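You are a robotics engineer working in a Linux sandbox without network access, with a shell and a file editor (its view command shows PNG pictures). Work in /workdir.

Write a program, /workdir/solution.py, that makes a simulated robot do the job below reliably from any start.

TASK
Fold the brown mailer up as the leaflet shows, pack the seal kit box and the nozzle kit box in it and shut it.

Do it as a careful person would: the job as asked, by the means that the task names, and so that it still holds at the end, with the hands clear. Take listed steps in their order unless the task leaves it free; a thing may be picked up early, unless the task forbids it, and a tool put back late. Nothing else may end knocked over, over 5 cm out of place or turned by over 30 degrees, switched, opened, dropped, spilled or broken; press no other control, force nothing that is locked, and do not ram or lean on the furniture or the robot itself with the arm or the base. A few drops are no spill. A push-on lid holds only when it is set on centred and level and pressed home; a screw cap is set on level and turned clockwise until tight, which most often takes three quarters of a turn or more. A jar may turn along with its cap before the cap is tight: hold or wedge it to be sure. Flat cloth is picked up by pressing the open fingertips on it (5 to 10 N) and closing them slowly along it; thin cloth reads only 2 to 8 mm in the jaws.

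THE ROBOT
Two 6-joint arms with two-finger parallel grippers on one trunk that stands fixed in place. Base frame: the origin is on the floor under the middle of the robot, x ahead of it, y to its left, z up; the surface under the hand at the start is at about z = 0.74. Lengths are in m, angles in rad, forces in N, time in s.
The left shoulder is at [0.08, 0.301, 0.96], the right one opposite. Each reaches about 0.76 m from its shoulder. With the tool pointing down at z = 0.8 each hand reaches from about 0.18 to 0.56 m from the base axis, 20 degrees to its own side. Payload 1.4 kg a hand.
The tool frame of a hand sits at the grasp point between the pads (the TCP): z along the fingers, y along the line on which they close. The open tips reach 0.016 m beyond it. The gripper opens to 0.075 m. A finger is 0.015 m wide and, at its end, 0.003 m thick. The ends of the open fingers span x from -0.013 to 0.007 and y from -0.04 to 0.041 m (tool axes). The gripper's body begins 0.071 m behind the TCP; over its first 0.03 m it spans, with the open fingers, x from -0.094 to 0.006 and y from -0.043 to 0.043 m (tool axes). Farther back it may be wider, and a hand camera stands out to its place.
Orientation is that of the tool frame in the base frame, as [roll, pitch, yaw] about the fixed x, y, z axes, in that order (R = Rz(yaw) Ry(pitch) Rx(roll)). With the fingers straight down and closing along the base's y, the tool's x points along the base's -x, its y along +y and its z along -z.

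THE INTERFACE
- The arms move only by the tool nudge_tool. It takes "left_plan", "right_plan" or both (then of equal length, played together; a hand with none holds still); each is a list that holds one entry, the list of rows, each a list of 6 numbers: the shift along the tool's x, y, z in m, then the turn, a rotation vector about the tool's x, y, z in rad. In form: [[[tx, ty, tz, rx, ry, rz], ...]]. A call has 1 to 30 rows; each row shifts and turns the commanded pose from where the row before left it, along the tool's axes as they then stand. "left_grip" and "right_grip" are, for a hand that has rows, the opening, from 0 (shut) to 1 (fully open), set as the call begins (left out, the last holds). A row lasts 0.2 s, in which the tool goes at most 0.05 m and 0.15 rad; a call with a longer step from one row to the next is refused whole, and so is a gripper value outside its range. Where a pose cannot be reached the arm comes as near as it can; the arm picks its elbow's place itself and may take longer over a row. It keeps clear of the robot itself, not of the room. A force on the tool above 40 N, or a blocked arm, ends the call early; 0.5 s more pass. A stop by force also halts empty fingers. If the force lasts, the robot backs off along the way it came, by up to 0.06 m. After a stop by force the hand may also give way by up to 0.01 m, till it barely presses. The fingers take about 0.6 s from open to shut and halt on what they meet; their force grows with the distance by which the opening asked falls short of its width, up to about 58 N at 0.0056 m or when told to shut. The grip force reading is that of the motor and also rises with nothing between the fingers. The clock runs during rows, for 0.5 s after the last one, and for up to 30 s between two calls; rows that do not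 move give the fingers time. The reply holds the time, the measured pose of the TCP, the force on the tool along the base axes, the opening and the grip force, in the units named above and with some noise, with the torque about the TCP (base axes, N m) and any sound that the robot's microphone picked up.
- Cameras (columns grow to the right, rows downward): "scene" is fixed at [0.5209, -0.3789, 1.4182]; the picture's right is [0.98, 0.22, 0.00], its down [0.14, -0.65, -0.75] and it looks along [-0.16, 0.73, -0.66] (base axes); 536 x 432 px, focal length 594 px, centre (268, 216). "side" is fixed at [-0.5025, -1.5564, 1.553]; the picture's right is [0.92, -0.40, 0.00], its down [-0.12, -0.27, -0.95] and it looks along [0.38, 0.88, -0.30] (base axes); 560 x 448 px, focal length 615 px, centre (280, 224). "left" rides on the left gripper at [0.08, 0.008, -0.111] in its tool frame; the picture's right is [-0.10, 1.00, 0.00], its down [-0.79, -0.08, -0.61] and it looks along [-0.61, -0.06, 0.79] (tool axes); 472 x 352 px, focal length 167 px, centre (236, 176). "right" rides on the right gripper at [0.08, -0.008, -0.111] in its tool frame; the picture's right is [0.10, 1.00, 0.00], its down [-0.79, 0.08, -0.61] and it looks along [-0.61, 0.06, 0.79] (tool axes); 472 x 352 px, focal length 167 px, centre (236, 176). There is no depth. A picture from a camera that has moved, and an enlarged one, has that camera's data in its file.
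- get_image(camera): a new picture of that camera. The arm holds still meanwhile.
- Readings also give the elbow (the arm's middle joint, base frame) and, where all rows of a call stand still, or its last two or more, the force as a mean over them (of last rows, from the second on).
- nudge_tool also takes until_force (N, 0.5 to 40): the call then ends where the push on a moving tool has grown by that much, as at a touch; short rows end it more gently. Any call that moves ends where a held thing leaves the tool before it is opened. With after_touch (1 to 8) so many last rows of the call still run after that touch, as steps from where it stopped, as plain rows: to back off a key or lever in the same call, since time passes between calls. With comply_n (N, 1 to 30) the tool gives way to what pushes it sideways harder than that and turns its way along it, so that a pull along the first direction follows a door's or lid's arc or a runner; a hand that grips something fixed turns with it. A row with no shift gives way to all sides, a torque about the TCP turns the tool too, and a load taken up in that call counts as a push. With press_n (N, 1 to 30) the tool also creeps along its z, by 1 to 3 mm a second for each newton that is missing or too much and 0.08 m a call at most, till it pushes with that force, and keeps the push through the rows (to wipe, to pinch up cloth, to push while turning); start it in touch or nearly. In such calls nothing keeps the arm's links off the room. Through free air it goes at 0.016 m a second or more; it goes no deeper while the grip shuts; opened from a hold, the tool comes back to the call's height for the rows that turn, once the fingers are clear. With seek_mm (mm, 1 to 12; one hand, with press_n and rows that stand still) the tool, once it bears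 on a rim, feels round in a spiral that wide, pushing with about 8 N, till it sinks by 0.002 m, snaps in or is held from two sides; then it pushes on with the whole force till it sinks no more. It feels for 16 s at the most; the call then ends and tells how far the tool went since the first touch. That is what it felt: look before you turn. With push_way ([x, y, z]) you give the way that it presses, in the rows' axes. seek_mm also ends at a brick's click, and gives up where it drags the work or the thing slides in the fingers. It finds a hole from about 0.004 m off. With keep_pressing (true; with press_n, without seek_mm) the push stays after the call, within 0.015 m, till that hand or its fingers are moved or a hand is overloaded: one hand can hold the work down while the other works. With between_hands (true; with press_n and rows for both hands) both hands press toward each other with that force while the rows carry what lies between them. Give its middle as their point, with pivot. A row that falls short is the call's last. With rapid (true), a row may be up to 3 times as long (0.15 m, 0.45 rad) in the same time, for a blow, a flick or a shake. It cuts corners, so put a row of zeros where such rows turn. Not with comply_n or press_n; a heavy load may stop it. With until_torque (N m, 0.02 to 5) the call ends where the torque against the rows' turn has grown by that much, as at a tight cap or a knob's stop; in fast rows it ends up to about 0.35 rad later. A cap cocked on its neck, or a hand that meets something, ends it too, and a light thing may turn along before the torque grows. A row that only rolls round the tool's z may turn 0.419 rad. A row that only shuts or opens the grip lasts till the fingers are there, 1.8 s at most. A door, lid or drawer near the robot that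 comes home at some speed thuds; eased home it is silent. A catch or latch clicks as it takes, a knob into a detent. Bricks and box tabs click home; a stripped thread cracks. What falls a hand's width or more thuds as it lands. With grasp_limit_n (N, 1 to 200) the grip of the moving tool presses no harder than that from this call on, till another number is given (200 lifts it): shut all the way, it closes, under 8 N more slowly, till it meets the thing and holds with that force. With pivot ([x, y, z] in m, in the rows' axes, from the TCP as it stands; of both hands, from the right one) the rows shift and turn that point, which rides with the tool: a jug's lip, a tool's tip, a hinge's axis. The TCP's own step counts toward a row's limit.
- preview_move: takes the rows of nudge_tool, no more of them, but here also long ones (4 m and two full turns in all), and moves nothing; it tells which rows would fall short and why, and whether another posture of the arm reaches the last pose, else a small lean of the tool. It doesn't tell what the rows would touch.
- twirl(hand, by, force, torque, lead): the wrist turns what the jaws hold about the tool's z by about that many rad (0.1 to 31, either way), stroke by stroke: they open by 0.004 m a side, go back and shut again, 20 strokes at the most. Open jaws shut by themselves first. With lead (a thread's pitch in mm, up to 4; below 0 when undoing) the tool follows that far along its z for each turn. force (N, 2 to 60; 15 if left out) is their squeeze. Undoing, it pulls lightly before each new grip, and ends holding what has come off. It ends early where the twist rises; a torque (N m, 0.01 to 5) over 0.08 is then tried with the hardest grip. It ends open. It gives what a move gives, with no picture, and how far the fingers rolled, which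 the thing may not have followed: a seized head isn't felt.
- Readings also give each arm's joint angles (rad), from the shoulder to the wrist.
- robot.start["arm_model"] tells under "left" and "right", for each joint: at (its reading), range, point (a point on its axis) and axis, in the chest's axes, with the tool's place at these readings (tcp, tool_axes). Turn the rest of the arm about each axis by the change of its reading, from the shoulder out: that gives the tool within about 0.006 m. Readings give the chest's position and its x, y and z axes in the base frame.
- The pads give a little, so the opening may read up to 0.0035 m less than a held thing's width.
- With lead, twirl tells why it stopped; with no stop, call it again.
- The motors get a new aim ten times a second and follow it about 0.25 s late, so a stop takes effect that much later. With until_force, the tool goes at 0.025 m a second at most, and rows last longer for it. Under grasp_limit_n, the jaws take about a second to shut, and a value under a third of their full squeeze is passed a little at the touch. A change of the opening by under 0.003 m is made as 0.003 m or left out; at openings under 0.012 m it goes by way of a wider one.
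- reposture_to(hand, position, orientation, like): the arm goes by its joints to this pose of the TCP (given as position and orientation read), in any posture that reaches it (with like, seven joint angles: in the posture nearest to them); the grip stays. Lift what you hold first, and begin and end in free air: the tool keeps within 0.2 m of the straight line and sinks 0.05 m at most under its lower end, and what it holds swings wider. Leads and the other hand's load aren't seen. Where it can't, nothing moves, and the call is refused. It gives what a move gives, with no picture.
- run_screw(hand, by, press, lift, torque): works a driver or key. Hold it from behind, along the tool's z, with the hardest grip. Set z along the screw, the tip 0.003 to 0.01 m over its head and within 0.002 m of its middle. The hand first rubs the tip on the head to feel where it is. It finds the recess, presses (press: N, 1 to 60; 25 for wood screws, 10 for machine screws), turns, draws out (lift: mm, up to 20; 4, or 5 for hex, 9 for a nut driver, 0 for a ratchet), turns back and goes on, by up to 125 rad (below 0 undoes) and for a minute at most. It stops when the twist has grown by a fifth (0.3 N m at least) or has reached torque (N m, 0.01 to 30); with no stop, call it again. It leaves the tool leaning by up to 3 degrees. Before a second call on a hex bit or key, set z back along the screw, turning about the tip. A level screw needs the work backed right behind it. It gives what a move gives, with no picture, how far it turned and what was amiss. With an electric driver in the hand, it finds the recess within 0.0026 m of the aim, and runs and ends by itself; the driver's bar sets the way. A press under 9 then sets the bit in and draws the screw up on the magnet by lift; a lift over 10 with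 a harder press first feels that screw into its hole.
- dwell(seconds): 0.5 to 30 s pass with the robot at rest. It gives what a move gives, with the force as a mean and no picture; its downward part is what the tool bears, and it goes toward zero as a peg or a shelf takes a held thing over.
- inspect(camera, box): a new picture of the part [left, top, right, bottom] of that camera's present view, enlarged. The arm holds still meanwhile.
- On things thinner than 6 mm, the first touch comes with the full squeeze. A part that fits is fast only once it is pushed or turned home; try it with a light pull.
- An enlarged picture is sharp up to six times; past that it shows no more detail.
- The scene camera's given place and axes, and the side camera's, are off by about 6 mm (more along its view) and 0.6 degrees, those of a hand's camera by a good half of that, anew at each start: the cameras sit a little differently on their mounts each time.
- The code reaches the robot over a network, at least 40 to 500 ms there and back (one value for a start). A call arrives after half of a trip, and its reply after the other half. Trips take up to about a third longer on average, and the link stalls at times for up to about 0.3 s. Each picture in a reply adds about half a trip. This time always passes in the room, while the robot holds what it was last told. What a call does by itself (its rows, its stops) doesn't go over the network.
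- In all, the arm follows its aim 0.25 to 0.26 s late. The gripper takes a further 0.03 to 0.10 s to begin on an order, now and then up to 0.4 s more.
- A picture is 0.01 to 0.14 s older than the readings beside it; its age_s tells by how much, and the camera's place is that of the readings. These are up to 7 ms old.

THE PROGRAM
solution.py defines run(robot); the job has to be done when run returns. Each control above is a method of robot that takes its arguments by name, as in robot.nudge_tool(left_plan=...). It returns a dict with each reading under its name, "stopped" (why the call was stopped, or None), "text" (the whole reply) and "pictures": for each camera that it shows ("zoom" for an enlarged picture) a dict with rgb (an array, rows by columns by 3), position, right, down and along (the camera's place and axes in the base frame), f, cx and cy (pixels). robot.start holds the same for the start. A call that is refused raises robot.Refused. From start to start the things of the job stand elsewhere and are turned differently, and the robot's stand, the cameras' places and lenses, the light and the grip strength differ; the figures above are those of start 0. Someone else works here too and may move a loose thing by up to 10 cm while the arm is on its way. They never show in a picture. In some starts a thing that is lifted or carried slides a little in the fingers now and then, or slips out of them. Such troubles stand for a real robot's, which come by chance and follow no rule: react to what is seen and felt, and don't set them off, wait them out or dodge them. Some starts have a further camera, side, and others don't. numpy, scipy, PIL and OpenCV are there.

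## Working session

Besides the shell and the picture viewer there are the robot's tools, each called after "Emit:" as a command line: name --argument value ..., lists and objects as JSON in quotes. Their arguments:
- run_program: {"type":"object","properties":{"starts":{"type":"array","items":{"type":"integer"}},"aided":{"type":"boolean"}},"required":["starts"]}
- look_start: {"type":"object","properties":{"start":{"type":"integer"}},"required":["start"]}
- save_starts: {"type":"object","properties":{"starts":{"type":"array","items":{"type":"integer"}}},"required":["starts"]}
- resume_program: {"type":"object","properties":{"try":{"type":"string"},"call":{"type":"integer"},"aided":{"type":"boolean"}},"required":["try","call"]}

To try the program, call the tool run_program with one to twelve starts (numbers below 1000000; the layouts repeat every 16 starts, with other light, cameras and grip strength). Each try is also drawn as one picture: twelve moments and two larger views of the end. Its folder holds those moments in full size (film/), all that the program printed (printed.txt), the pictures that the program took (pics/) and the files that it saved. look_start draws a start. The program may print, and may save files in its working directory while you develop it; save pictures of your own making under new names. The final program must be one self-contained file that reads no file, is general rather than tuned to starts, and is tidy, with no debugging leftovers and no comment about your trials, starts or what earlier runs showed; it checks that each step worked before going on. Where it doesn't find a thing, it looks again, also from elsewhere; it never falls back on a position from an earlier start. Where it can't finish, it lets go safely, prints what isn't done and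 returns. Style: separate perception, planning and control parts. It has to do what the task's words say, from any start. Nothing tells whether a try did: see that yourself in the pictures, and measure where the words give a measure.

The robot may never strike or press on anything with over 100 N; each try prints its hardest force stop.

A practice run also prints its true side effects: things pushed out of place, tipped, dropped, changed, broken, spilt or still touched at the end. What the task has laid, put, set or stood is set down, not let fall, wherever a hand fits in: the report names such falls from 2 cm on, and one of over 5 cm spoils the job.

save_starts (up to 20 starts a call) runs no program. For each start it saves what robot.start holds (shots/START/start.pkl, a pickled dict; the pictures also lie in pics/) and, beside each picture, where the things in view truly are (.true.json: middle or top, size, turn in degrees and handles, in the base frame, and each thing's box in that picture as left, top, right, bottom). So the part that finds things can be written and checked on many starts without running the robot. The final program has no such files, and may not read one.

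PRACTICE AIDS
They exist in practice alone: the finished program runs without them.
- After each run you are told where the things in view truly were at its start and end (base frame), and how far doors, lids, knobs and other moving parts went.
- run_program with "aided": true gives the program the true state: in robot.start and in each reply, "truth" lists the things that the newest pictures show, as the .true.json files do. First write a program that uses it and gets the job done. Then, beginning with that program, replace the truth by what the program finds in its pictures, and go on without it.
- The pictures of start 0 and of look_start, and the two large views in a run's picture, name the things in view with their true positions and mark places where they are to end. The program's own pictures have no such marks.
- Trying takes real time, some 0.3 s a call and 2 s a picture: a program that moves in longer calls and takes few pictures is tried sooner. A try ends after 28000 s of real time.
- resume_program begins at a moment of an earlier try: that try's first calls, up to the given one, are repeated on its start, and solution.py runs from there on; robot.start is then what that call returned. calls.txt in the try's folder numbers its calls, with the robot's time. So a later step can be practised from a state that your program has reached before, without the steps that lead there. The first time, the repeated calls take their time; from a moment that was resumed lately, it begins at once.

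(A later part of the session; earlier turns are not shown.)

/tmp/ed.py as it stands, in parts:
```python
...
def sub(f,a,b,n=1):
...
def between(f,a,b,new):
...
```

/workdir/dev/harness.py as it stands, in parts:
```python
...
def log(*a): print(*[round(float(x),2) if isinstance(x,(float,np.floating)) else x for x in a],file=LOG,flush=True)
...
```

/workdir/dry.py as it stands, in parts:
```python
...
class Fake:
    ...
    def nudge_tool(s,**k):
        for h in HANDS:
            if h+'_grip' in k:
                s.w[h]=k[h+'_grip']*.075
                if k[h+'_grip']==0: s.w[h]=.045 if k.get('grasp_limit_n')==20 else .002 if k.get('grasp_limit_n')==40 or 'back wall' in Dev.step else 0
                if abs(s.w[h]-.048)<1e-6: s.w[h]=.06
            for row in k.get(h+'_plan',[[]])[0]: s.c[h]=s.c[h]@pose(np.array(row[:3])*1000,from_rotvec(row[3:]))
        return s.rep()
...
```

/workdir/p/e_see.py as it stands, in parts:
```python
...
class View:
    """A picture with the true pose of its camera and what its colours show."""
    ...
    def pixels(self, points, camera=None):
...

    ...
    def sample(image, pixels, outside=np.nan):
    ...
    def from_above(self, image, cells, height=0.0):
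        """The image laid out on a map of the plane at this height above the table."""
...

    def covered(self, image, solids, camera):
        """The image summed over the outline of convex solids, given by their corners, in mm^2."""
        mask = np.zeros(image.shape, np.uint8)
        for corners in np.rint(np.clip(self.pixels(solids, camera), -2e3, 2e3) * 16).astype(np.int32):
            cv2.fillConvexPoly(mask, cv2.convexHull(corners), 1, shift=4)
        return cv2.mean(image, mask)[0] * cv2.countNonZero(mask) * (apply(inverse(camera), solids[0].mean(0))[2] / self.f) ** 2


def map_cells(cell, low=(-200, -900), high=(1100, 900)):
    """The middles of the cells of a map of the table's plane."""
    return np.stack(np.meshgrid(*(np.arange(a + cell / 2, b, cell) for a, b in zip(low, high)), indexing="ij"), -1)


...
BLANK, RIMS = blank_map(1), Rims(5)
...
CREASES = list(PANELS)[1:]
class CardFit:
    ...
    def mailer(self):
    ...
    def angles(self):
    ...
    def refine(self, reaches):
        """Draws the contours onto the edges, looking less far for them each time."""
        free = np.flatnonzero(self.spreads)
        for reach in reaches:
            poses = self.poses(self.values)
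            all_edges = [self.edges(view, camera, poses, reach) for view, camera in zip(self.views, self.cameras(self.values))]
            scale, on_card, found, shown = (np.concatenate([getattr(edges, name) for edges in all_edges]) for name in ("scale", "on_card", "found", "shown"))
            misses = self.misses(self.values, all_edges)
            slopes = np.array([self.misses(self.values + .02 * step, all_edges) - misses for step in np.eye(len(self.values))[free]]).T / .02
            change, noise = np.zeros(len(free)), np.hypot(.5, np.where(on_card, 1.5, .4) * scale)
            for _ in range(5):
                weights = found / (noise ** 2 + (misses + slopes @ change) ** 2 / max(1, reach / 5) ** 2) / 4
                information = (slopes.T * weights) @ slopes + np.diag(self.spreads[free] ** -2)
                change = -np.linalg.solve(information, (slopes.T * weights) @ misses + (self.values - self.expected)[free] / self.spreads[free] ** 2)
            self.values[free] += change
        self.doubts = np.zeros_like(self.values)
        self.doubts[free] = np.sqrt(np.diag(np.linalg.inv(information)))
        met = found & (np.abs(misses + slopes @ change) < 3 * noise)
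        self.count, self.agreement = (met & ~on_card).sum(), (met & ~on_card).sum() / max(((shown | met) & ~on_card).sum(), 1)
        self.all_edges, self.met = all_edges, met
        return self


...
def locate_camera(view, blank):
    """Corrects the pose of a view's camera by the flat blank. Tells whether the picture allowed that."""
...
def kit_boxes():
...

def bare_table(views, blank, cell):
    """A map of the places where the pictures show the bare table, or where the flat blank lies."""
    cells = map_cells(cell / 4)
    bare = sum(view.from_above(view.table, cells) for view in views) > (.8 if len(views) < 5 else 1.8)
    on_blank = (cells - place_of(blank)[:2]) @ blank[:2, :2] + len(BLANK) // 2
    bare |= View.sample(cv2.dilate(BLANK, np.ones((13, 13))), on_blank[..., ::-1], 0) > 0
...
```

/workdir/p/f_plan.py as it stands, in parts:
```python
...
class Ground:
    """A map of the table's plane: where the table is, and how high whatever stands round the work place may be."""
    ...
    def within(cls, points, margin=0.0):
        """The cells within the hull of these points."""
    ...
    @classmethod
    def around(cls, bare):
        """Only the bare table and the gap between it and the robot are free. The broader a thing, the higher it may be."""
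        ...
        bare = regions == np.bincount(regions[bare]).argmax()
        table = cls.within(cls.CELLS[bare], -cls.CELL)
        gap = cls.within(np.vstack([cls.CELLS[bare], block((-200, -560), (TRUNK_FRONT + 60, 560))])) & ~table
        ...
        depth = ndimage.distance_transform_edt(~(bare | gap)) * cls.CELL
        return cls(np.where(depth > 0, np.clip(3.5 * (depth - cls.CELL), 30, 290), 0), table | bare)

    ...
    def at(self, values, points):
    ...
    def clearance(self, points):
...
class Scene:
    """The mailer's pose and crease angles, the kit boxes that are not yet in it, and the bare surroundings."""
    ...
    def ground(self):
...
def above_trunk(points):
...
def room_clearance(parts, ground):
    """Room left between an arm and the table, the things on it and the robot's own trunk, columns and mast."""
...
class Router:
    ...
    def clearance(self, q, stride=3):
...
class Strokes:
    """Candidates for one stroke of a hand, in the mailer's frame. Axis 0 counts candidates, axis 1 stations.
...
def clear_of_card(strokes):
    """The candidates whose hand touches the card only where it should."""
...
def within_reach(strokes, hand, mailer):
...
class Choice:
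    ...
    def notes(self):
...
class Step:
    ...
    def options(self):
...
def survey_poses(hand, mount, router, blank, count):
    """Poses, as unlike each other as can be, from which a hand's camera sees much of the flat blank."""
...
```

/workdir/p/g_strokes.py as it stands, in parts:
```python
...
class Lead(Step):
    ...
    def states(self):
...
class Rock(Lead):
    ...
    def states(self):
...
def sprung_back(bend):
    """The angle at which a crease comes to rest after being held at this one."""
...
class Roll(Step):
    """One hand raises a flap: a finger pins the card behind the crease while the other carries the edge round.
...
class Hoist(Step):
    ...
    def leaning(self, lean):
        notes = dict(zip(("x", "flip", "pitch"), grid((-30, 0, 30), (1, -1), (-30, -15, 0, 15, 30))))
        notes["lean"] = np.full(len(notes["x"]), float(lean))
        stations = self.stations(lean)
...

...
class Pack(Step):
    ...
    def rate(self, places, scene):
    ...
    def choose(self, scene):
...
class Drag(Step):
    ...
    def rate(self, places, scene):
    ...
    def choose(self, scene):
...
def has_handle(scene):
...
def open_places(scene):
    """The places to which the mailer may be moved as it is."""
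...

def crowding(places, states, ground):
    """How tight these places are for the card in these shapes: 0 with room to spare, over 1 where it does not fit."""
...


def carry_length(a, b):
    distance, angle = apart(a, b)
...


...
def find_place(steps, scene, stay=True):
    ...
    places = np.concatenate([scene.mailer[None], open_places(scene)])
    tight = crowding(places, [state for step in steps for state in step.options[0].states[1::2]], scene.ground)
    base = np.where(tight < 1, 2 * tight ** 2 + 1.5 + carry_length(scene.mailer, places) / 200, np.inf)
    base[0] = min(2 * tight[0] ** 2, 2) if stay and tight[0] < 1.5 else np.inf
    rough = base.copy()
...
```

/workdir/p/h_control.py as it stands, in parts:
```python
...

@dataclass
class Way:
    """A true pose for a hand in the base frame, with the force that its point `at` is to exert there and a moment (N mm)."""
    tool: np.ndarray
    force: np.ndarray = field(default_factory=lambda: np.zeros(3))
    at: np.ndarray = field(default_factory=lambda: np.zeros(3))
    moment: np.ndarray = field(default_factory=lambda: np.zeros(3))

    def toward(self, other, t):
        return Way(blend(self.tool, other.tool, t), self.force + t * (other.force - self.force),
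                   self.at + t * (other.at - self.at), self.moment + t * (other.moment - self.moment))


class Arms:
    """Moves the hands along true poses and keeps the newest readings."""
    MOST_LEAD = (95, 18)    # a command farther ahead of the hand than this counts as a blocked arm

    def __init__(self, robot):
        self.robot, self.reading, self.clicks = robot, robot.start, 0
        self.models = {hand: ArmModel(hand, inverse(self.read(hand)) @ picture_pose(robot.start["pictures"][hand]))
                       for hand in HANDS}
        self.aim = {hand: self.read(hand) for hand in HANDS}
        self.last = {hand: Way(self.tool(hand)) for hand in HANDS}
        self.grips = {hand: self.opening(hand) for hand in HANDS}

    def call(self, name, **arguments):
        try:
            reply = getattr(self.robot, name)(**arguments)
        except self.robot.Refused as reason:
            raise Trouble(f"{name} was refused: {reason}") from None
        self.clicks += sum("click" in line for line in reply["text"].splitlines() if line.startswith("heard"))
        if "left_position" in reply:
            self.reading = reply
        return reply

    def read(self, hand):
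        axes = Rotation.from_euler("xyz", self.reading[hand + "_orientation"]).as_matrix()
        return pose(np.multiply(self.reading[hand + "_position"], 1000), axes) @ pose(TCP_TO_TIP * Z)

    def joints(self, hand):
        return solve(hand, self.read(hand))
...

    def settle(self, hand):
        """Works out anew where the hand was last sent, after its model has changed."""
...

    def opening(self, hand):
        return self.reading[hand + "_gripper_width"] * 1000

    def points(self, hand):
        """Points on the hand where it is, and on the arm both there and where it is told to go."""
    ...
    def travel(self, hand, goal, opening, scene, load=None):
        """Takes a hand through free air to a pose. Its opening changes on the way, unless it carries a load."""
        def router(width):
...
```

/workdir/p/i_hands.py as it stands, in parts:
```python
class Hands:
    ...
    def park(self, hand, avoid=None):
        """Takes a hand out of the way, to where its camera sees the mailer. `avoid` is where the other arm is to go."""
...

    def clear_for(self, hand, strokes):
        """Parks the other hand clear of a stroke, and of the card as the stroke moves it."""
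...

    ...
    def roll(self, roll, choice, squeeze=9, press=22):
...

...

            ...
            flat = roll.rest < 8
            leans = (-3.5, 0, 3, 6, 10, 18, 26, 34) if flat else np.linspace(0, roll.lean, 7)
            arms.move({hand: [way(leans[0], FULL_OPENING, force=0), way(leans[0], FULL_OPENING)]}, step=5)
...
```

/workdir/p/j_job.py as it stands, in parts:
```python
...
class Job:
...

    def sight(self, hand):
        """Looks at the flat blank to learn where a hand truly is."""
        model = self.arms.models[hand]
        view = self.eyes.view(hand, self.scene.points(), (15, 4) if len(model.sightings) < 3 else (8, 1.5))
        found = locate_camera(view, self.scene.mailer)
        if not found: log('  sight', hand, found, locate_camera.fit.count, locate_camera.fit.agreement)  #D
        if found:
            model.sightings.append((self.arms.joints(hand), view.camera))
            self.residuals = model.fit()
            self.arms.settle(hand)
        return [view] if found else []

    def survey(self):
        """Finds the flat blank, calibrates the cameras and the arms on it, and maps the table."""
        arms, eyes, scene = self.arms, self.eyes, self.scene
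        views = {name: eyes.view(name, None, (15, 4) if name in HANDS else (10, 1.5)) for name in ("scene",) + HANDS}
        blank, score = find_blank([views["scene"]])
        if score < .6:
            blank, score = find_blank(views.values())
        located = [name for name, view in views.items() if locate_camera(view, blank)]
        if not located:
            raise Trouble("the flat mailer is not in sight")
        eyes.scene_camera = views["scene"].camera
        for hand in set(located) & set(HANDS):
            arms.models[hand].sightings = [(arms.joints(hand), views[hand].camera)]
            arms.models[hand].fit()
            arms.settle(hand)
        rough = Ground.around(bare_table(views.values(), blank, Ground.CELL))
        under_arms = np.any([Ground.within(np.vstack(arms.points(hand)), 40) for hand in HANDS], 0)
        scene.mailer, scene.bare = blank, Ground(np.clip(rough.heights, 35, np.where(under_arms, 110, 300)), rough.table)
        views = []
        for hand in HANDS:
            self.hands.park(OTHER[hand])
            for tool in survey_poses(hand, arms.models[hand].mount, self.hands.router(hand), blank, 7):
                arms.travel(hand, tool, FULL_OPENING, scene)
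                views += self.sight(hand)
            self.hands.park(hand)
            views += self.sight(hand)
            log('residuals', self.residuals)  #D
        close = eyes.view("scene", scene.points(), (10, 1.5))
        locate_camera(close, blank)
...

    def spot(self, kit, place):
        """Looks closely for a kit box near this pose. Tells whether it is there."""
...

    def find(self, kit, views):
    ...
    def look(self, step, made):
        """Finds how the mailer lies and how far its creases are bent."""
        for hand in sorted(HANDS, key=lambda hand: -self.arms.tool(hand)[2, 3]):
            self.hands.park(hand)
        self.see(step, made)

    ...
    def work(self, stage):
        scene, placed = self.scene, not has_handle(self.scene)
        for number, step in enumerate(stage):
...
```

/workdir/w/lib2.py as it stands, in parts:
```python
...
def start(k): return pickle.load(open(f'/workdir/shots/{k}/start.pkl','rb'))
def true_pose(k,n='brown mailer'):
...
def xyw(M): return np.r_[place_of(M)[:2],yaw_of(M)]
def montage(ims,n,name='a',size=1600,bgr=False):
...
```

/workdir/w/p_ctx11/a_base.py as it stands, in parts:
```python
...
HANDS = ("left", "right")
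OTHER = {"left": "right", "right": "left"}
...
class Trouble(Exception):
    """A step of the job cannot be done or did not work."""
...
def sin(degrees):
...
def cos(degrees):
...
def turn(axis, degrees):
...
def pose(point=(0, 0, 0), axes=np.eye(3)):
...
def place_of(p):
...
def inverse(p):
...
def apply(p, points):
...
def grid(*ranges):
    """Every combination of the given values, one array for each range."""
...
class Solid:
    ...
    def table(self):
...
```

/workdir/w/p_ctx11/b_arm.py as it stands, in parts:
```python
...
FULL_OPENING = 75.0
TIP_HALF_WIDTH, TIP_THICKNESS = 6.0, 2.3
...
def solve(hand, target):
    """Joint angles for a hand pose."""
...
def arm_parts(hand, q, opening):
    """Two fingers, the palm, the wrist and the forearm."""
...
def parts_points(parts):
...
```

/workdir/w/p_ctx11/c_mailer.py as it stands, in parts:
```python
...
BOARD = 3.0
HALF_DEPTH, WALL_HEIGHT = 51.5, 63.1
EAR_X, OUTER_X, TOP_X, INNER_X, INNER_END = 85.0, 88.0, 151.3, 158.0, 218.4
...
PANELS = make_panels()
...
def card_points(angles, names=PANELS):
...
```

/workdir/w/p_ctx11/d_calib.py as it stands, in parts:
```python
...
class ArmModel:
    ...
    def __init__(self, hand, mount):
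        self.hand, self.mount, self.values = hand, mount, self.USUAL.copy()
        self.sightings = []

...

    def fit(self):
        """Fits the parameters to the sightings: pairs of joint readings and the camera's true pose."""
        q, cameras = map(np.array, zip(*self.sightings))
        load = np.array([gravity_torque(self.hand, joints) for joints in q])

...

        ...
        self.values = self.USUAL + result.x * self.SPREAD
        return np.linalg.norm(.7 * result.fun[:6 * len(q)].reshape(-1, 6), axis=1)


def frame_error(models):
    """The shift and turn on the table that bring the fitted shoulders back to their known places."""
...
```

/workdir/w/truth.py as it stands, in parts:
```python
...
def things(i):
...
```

```bash
cd /workdir; sed -i 's/if abs(s.w\[h\]-.048)<1e-6: s.w\[h\]=.06/if k.get("grasp_limit_n")==9 and s.w[h]>.04: s.w[h]=.06/' dry.py; cat >> w/lib2.py <<'E'
def load_state(f):
    d=pickle.load(open(f,'rb')); K=kit_boxes()
    for k,(p,_) in zip(K,d['kits']): k.place=p
    return Scene(d['mailer'],d['angles'],Ground(*d['ground']),[k for k,(_,o) in zip(K,d['kits']) if o]),K,d
def draw_scene(sc,extra=(),z=4):
    g=sc.ground; im=np.stack([np.clip(g.heights*1.5+60*(g.heights>0),0,255),g.table*90,g.table*120],-1).astype('u1'); im=cv2.resize(im,None,fx=z,fy=z,interpolation=0)
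    for P,c in [(sc.points(),(255,200,100))]+list(extra):
        u=((P[:,:2]-(-200,-900))*z/10).astype(int); u=u[(u>=0).all(1)&(u<im.shape[:2]).all(1)]; im[u[:,0],u[:,1]]=c
    return im[::-1,::-1]
E
cat > /tmp/m.py <<'E'
exec(open('/workdir/w/lib2.py').read())
ims=[]
for k in (22,18,19,23):
    sc,K,d=load_state(f'/workdir/runs/067_start{k}/00.st'); ims.append(draw_scene(sc))
    P=open_places(sc); t=crowding(P,[sc.angles],sc.ground); print(k,xyw(sc.mailer),crowding(sc.mailer[None],[sc.angles],sc.ground),t.min(),[(t<x).sum() for x in (1,1.25,1.5,2)])
    r=Roll("front", WALL_HEIGHT, (-60, -40, 40, 60), 52,angles=sc.angles); c=r.rate(P,sc); ok=np.isfinite(c); print(' feasible',ok.sum(),'least tight',t[ok].min(),xyw(P[ok][t[ok].argmin()]))
montage(ims,2)
E
python3 /tmp/m.py
```

```text
22 [ 463.94 -201.63 -107.76] [1.2] 1.195262145875635 [0, 1, 7, 13]
 feasible 147 least tight 1.894427190999916 [ 343.94 -261.63 -107.76]
18 [ 311.52  209.66 -173.79] [1.33] 1.3333333333333333 [0, 0, 3, 3]
 feasible 273 least tight 1.3333333333333333 [ 311.52  209.66 -173.79]
19 [ 377.66  -94.77 -163.24] [0.46] 0.0 [13, 16, 24, 29]
 feasible 317 least tight 0.0 [ 377.66  -74.77 -163.24]
23 [ 429.65  -73.73 -165.19] [0.61] 0.434314575050762 [8, 11, 23, 25]
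 feasible 353 least tight 0.434314575050762 [ 409.65  -73.73 -165.19]
```

View /workdir/w/a.png

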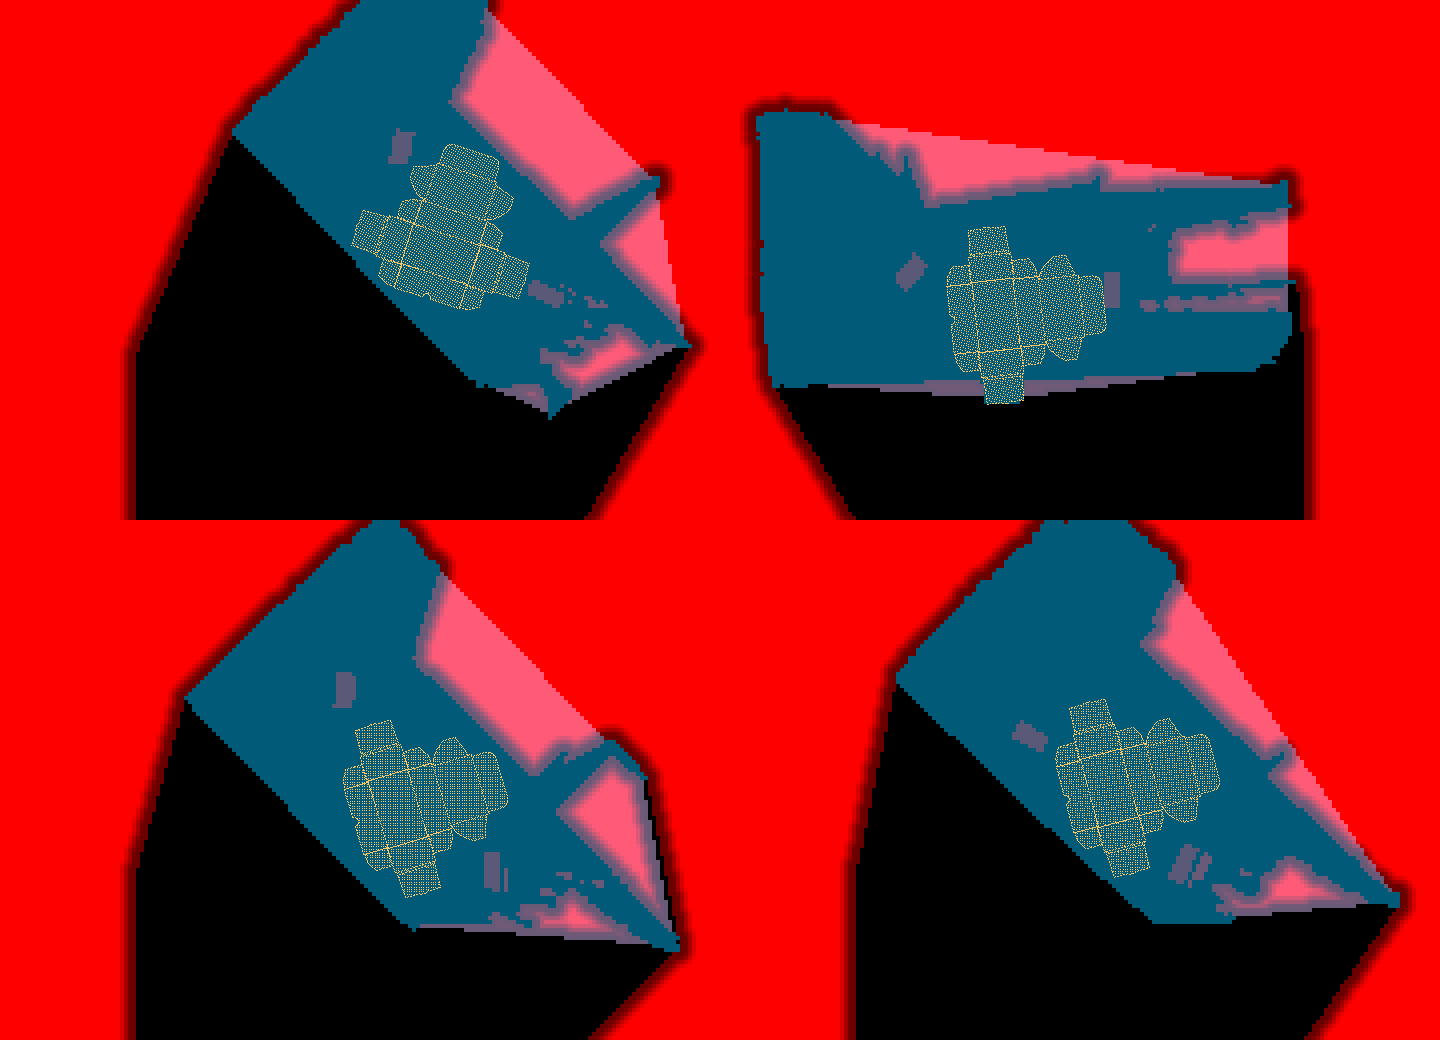

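```bash
cd /workdir; cat > /tmp/m.py <<'E'
exec(open('/workdir/w/lib2.py').read())
G=Ground(np.zeros(Ground.CELLS.shape[:2],'f4'),np.ones(Ground.CELLS.shape[:2],bool)); A=dict.fromkeys(CREASES,0.)
class R2(Roll):
    def strokes(self):
        global grid
        g=grid; grid=lambda a,b,c:g(a,b,np.arange(-55,61,5))
        try: return super().strokes()
        finally: grid=g
rolls=[K('front',WALL_HEIGHT,(-72,-60,-40,40,60,72),l,angles=A) for K,l in ((Roll,52),(Roll,44),(Roll,38),(Roll,32),(R2,52),(R2,44),(R2,38))]
for k in range(16):
    out=[]
    for r in rolls:
        c=r.choose(Scene(pose((8,0,0))@true_pose(k),A,G)); out.append(f"{c.hand[0]}{c.cost:.1f}/{c.notes['spot']:.0f}/{c.notes['pitch']:.0f}" if c else '-')
    print(k,xyw(true_pose(k)),*[f'{o:14s}' for o in out])
E
python3 /tmp/m.py
```

```text
0 [406. 284. -25.] l0.0/-60/0     l0.0/-60/0     l0.0/-60/0     l0.0/-60/0     l0.0/-60/0     l0.0/-60/0     l0.0/-60/0    
1 [ 417.  -62. -164.] r0.0/40/0      r0.0/40/0      r0.0/40/0      r0.0/40/0      r0.0/40/0      r0.0/40/0      r0.0/40/0     
2 [ 310.  203. -176.] l0.2/-40/15    l0.1/40/-10    l0.1/40/-10    l0.1/40/-10    l0.2/-40/15    l0.1/40/-10    l0.1/40/-10   
3 [ 388.  -91. -163.] r0.0/40/0      r0.0/40/0      r0.0/40/0      r0.0/40/0      r0.0/40/0      r0.0/40/0      r0.0/40/0     
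4 [ 352.  315. -125.] l0.4/-40/20    l0.0/40/0      l0.0/40/0      l0.0/40/0      l0.4/-40/20    l0.0/40/0      l0.0/40/0     
5 [ 436. -169. -129.] r0.3/40/20     r0.1/60/10     r0.0/40/5      r0.0/40/0      r0.3/40/20     r0.1/60/10     r0.0/40/5     
6 [ 460. -192. -107.] -              r4.0/40/40     r1.0/40/30     r0.3/60/15     -              r4.0/40/40     r1.0/40/30    
7 [ 437.  -87. -167.] r0.0/40/0      r0.0/40/0      r0.0/40/0      r0.0/40/0      r0.0/40/0      r0.0/40/0      r0.0/40/0     
8 [ 412.  -61. -128.] r0.1/60/10     r0.0/40/5      r0.0/40/0      r0.0/40/0      r0.1/60/10     r0.0/40/5      r0.0/40/0     
9 [389. -88. -99.] r1.9/40/35     r0.6/40/25     r0.2/60/15     r0.0/60/5      r1.9/40/35     r0.6/40/25     r0.2/60/15    
10 [ 394.  -23. -138.] r0.0/40/0      r0.0/40/0      r0.0/40/0      r0.0/40/0      r0.0/40/0      r0.0/40/0      r0.0/40/0     
11 [ 449. -105. -113.] r1.5/40/35     r0.5/40/25     r0.2/60/15     r0.1/60/10     r1.5/40/35     r0.5/40/25     r0.2/60/15    
12 [ 365.  -34. -156.] r0.0/40/0      r0.0/40/0      r0.0/40/0      r0.0/40/0      r0.0/40/0      r0.0/40/0      r0.0/40/0     
13 [ 456.  -78. -127.] r0.3/40/20     r0.1/60/10     r0.1/72/5      r0.0/60/0      r0.3/40/20     r0.1/60/10     r0.1/72/5     
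14 [ 284. -120. -137.] -              -              -              -              -              -              -             
15 [ 471. -102. -106.] -              r1.6/40/35     r0.8/40/30     r0.4/40/20     -              r1.6/40/35     r0.8/40/30    
```

```bash
cd /workdir; cat > /tmp/m.py <<'E'
exec(open('/workdir/w/lib2.py').read())
G=Ground(np.zeros(Ground.CELLS.shape[:2],'f4'),np.ones(Ground.CELLS.shape[:2],bool)); A=dict.fromkeys(CREASES,0.)
r=Roll('front',WALL_HEIGHT,(-72,-60,-40,40,60,72),52,angles=A); sc=Scene(true_pose(14),A,G); s=r.options[0]
for h in HANDS:
    w=within_reach(s,h,sc.mailer); print(h,len(s),len(w))
    if len(w):
        parts=arm_parts(h,solve(h,sc.mailer@w.tools),w.openings); c=room_clearance(parts,G); k=np.argsort(-c.min(1))[:4]; print(c[k],{n:v[k] for n,v in w.notes.items()}, above_trunk(parts_points(parts))[k])
print(truth.things(14)['brown mailer'])
montage([start(k)['pictures']['scene']['rgb'] for k in (14,30)],2)
E
python3 /tmp/m.py
```

```text
left 66 0
right 66 32
[[ -8.74  -8.78  16.32  -3.12   7.49   3.17]
 [-10.61 -13.66  15.59  -5.    13.12   2.68]
 [  1.51 -16.94  44.52  -9.39  22.52  26.9 ]
 [-14.34 -19.26  14.91 -10.6   18.41   2.26]] {'spot': array([ 40.,  40., -40.,  40.]), 'flip': array([-1., -1., -1., -1.]), 'pitch': array([-15., -10.,  10.,  -5.])} [[ -8.74  -8.78  16.32  -3.12  45.38   3.17]
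 [-10.61 -13.66  15.59  -5.    44.64   2.68]
 [  1.51 -16.94  58.33  -9.39  75.66  26.9 ]
 [-14.34 -19.26  14.91 -10.6   43.97   2.26]]
{'name': 'brown mailer', 'centre': [0.284, -0.12, 0.741], 'size': [0.176, 0.103, 0.003], 'yaw': -137.0, 'tilt': 0, 'foot_top_z': [0.74, 0.743], 'box': [0, 99, 52, 160]}
```

View /workdir/w/a.png

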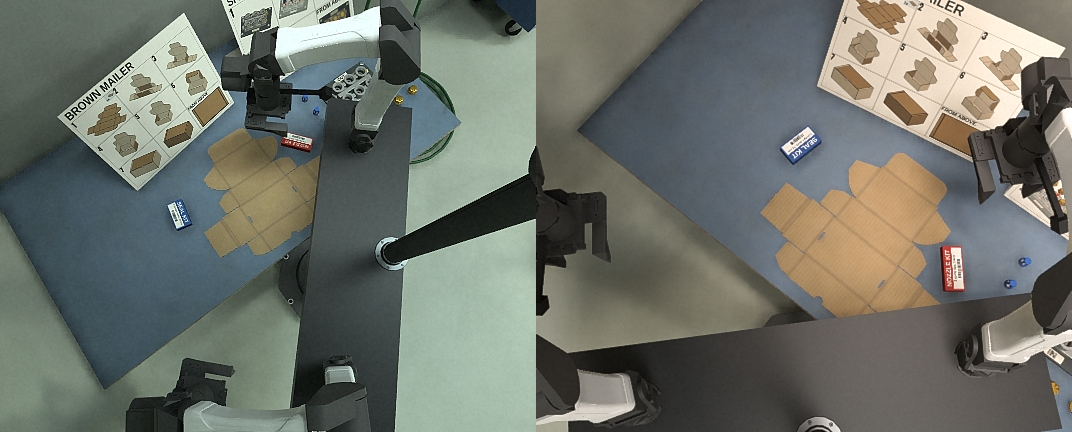

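```bash
cd /workdir; cat > /tmp/e1.py <<'E'
exec(open('/workdir/w/ed.py').read())
f='p/e_see.py'
between(f,'    def covered(self','def map_cells','''    def silhouette(self, solids, camera=None):
        """The pixels covered by convex solids, given by their corners."""
        mask = np.zeros(self.light.shape, np.uint8)
        for corners in solids:
            corners = np.rint(np.clip(self.pixels(corners, camera), -2e3, 2e3) * 16).astype(np.int32)
            cv2.fillConvexPoly(mask, cv2.convexHull(corners), 1, shift=4)
        return mask

    def covered(self, image, solids, camera):
        """The image summed over the silhouette of convex solids, in mm^2."""
        mask = self.silhouette(solids, camera)
        return cv2.mean(image, mask)[0] * cv2.countNonZero(mask) * (apply(inverse(camera), solids[0].mean(0))[2] / self.f) ** 2


''')
sub(f,'''        for corners in solids:
            corners = np.rint(np.clip(self.pixels(corners, camera), -2e3, 2e3) * 16).astype(np.int32)
''','''        for corners in np.rint(np.clip(self.pixels(solids, camera), -2e3, 2e3) * 16).astype(np.int32):
''')
between(f,'def bare_table',None,'''def bare_table(views, blank, kits, cell):
    """Maps of where the pictures show the bare table, and of where the flat blank and the kit boxes lie."""
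    cells, boxes = map_cells(cell / 4), np.reshape([apply(kit.place, kit.corners * (1.1, 1.2, 1.1)) for kit in kits], (-1, 8, 3))
    votes = sum(view.from_above(np.maximum(view.table, .5 * view.silhouette(boxes)), cells) for view in views)
    on_blank = (cells - place_of(blank)[:2]) @ blank[:2, :2] + len(BLANK) // 2
    covered = View.sample(cv2.dilate(BLANK, np.ones((13, 13))), on_blank[..., ::-1], 0) > 0
    for kit in kits:
        covered |= (np.abs((cells - place_of(kit.place)[:2]) @ kit.place[:2, :2]) < np.divide(kit.size[:2], 2) + 12).all(-1)
    seen = votes > (.8 if len(views) < 5 else 1.8)
    return [cv2.resize(mask.astype(np.float32), None, fx=.25, fy=.25, interpolation=cv2.INTER_AREA) > .75 for mask in (seen, seen | covered)]


''')
f='p/f_plan.py'
sub(f,'def around(cls, bare):','def around(cls, seen, bare):')
sub(f,'table = cls.within(cls.CELLS[bare], -cls.CELL)','table = cls.within(cls.CELLS[bare & seen], -cls.CELL)')
sub(f,'0), table | bare)','0), table | bare & seen)')
f='p/g_strokes.py'
between(f,'@dataclass\nclass Roll','@dataclass\nclass Hoist','''@dataclass
class Roll(Step):
    """One hand raises a flap: a finger pins the card behind the crease while the other carries the edge round.

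    The hand leans over and back several times, and takes the edge higher up on its finger each time.
    """
    flap: str
    length: float           # from the crease to the edge that is pushed
    spots: tuple            # places along the crease
    END = 140

    @property
    def name(self):
        return f"raising the {self.flap} flap"

    @property
    def rest(self):
        return max(self.angles[self.flap], 0)

    def raised(self, angle):
        return replace(self, angles={**self.angles, self.flap: angle})

    @property
    def behind(self):
        """How far behind the crease the card is pinned."""
        return min(FULL_OPENING - 4.5 - self.length * cos(max(self.rest - 12, 0)), 20)

    def carried(self, lean):
        """The angle to which the flap is carried if its edge does not slide on the finger."""
        return min(self.END, lean + np.degrees(np.arcsin(min(1, sin(self.rest) + self.behind / self.length * sin(lean)))))

    def opening(self, lean, angle):
        return max(self.behind * cos(lean) + self.length * cos(angle - lean), BOARD)

    def tool(self, notes, lean, opening, height=0.0):
        """The hand's pose, and the point of it that pins the card."""
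        panel = PANELS[self.flap]
        spot, flip, pitch = (np.asarray(notes[name]) for name in ("spot", "flip", "pitch"))
        across = np.multiply.outer(flip, panel.axis)
        upright = pose(axes=np.stack([across, np.cross(-Z, across), np.broadcast_to(-Z, across.shape)], -1))
        pin = np.stack([TIP_HALF_WIDTH * np.sign(pitch), -np.sign(upright[..., :3, 1] @ panel.out) * opening / 2, 0 * flip], -1)
        on_card = panel.pivot - self.behind * panel.out + np.multiply.outer(spot, np.abs(panel.axis)) + (BOARD / 2 + height) * Z
        return pose(on_card) @ turn(panel.axis, lean) @ upright @ turn(Y, -pitch) @ pose(-pin), pin

    def leaning(self, lean):
        notes = dict(zip(("spot", "flip", "pitch", "lean"), grid(self.spots, (1, -1), np.arange(-40, 46, 5), [lean])))
        rest, end = sprung_back(self.END), lean + 88
        last = self.raised(rest / 2)
        stations = [(self, 0, FULL_OPENING, 30, self.rest), (self, -3, FULL_OPENING, 0, self.rest),
                    (self, lean, self.opening(lean, lean), 0, lean), (last, 0, FULL_OPENING, 0, last.rest),
                    (last, lean, last.opening(lean, end), 0, end), (last, lean / 2, FULL_OPENING, 5, rest)]
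        return Strokes(np.stack([station[0].tool(notes, *station[1:4])[0] for station in stations], 1),
                       [station[2] for station in stations], [self.raised(station[4]).angles for station in stations],
                       (notes["pitch"] / 35) ** 2 + (52 - lean) / 7, held=(PANELS[self.flap].parent, self.flap), notes=notes)

    @cached_property
    def options(self):
        return clear_of_card(self.leaning(51)) + clear_of_card(self.leaning(45)) + clear_of_card(self.leaning(39)), None

    def outcome(self):
        return {self.flap: sprung_back(self.END)}

    def done(self, scene):
        return max(scene.angles[self.flap], scene.angles["back"] if self.flap == "tuck" else 0) > 58


''')
between(f,'def crowding','def carry_length','''def crowding(places, states, ground, arriving=True):
    """How tight these places are for the card in these shapes: 0 with room to spare, over 1 where it does not fit."""
    points = np.vstack([card_points(state) for state in states])
    points = points[np.unique(np.floor(points / 16), axis=0, return_index=True)[1]]
    low, high = points[points[:, 2] < 45], points[points[:, 2] >= 45]
    low = low[np.unique(np.floor(low[:, :2] / 16), axis=0, return_index=True)[1]]
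    pressed, lacks = low[(np.abs(low[:, 0]) < TOP_X) & (low[:, 1] > -HALF_DEPTH) & (low[:, 2] < 2)], []
    for some in np.array_split(places, len(places) // 1000 + 1):
        lying, raised = apply(some, low), apply(some, np.vstack([high, 45 * Z]))
        lacks.append(np.max([arriving * (45 - ground.at(ground.room, lying).min(1)) / 30,
                             arriving * (-5 - ground.at(ground.support, lying).min(1)) / 60,
                             (25 - ground.at(ground.support, apply(some, pressed)).min(1)) / (25 if arriving else 45),
                             (15 - ground.clearance(raised)) / 15, (20 - above_trunk(raised)) / 20], 0))
    return np.maximum(np.concatenate(lacks), 0)


''')
sub(f,'''    tight = crowding(places, [state for step in steps for state in step.options[0].states[1::2]], scene.ground)
''','''    states = [state for step in steps for state in step.options[0].states[1::2]]
    tight = np.r_[crowding(places[:1], states, scene.ground, False), crowding(places[1:], states, scene.ground)]
''')
sub('p/i_hands.py','roll.lean','notes["lean"]',0)
sub('p/i_hands.py','for _ in range(5):\n            flat','for _ in range(6):\n            flat')
f='p/j_job.py'
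sub(f,', 52)',')'); sub(f,', 50)',')')
sub(f,'self.scene, not has_handle(self.scene)','self.scene, False')
between(f,'    def sight(','    def spot(','''    def sight(self, hand):
        """Looks at the flat blank to learn where a hand truly is. Gives the view, if it served."""
        model = self.arms.models[hand]
        view = self.eyes.view(hand, self.scene.points(), (15, 4) if len(model.sightings) < 3 else (8, 1.5))
        if not locate_camera(view, self.scene.mailer):
            log('  sight', hand, 'failed', locate_camera.fit.count, locate_camera.fit.agreement)  #D
            return []
        self.arms.calibrate(hand, model.sightings + [(self.arms.joints(hand), view.camera)])
        return [view]

    def find_blank(self):
        """Finds the flat blank from where the cameras are, and makes a first, wary map of the table."""
        arms, eyes, scene = self.arms, self.eyes, self.scene
        views = {name: eyes.view(name, None, (15, 4) if name in HANDS else (10, 1.5)) for name in ("scene",) + HANDS}
        blank, score = find_blank([views["scene"]])
        if score < .6:
            blank, score = find_blank(views.values())
        located = [name for name, view in views.items() if locate_camera(view, blank)]
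        eyes.scene_camera = views["scene"].camera
        for hand in HANDS:
            arms.calibrate(hand, [(arms.joints(hand), views[hand].camera)] if hand in located else [])
        rough = Ground.around(*bare_table(views.values(), blank, [], Ground.CELL))
        under_arms = np.any([Ground.within(np.vstack(arms.points(hand)), 40) for hand in HANDS], 0)
        scene.mailer, scene.bare = blank, Ground(np.clip(rough.heights, 35, np.where(under_arms, 110, 300)), rough.table)
        log('blank', xyw(blank), score, located)  #D
        return bool(located)

    def calibrate(self):
        """Looks at the blank from all round with each hand. Gives the views if they agree with each other."""
        arms, eyes, scene, views = self.arms, self.eyes, self.scene, []
        for hand in HANDS:
            self.hands.park(OTHER[hand])
            for number, tool in enumerate(survey_poses(hand, arms.models[hand].mount, self.hands.router(hand), scene.mailer, 7)):
                try:
                    arms.travel(hand, tool, FULL_OPENING, scene)
                except Trouble:
                    continue
                views += self.sight(hand) + ([eyes.view(hand)] if number % 3 == 2 else [])
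        self.hands.park_both()
        close, last = eyes.view("scene", scene.points(), (10, 1.5)), self.sight("left") + self.sight("right")
        log('residuals', *[model.misfits for model in arms.models.values()], len(last))  #D
        steady = all(len(model.misfits) > 5 and np.sort(model.misfits)[-2] < 4 for model in arms.models.values())
        if not (steady and last and locate_camera(close, scene.mailer)):
            return None
        eyes.scene_camera = close.camera
        return views + [eyes.view(name) for name in ("scene",) + HANDS]

    def survey(self):
        """Finds the flat blank, calibrates the cameras and the arms on it, finds the kit boxes and maps the table."""
        arms, eyes, scene = self.arms, self.eyes, self.scene
        for _ in range(4):
            views = self.find_blank() and self.calibrate()
            if views:
                break
            self.hands.park_both()
        else:
            raise Trouble("the flat mailer is not in sight")
        change = frame_error(arms.models)
        eyes.scene_camera, scene.mailer = change @ eyes.scene_camera, change @ scene.mailer
        for view in views:
            view.camera = change @ view.camera
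        for hand, model in arms.models.items():
            arms.calibrate(hand, [(q, change @ camera) for q, camera in model.sightings])
        for kit in self.kits:
            self.find(kit, views)
        scene.bare, scene.kits = Ground.around(*bare_table(views, scene.mailer, self.kits, Ground.CELL)), list(self.kits)

''')
sub(f,'''        for hand in sorted(HANDS, key=lambda hand: -self.arms.tool(hand)[2, 3]):
            self.hands.park(hand)
''','''        self.hands.park_both()
''')
sub('p/i_hands.py','''    def clear_for(''','''    def park_both(self):
        for hand in sorted(HANDS, key=lambda hand: -self.arms.tool(hand)[2, 3]):
            self.park(hand)

    def clear_for(''')
between('p/h_control.py','    def settle(','    def opening(','''    def calibrate(self, hand, sightings):
        """Fits an arm's model to these sightings, and works out anew where its hand was last sent."""
        self.models[hand].fit(sightings)
        self.last[hand] = Way(self.models[hand].tool(solve(hand, self.aim[hand])))

''')
f='p/d_calib.py'
sub(f,'        self.sightings = []','        self.sightings, self.misfits = [], []')
sub(f,'def fit(self):','def fit(self, sightings):')
sub(f,'''        q, cameras = map(np.array, zip(*self.sightings))
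''','''        self.sightings, self.misfits = sightings, []
        if not sightings:
            return
        q, cameras = map(np.array, zip(*sightings))
''')
sub(f,'        return np.linalg.norm(.7','        self.misfits = np.linalg.norm(.7')
E
python3 /tmp/e1.py && ./b.py f1 && timeout 300 ./dry.py runs/067_start22/00.st 5
```

```text
   places 8 8 tried 1 rough 2.91 best 2.86 raising the front flap
MOVE [ 463.9 -201.6 -107.8] [ 463.9 -201.6 -107.8]
STEP raising the front flap right 2.9 {'spot': 40.0, 'flip': -1.0, 'pitch': 30.0, 'lean': 39.0}
   places 239 179 tried 5 rough 3.52 best 5.42 raising the back wall
MOVE [ 463.9 -201.6 -107.8] [ 380. -180. -130.]
STEP moving the mailer right 0.1 {'x': -28.0, 'flip': 1.0, 'pitch': 0.0}
STEP raising the tuck flap right 0.2 {'spot': 35.0, 'flip': 1.0, 'pitch': 10.0, 'lean': 51.0}
STEP raising the back wall right 1.3 {'x': 0.0, 'flip': 1.0, 'pitch': -15.0, 'lean': 0.0}
STEP creasing the front wall left 0.5 {'spot': array([  60., -104.]), 'follow': 0.0}
STEP creasing the back wall right 1.4 {'spot': array([ 60., 104.]), 'follow': 0.0}
calls 157 took 34.12
```

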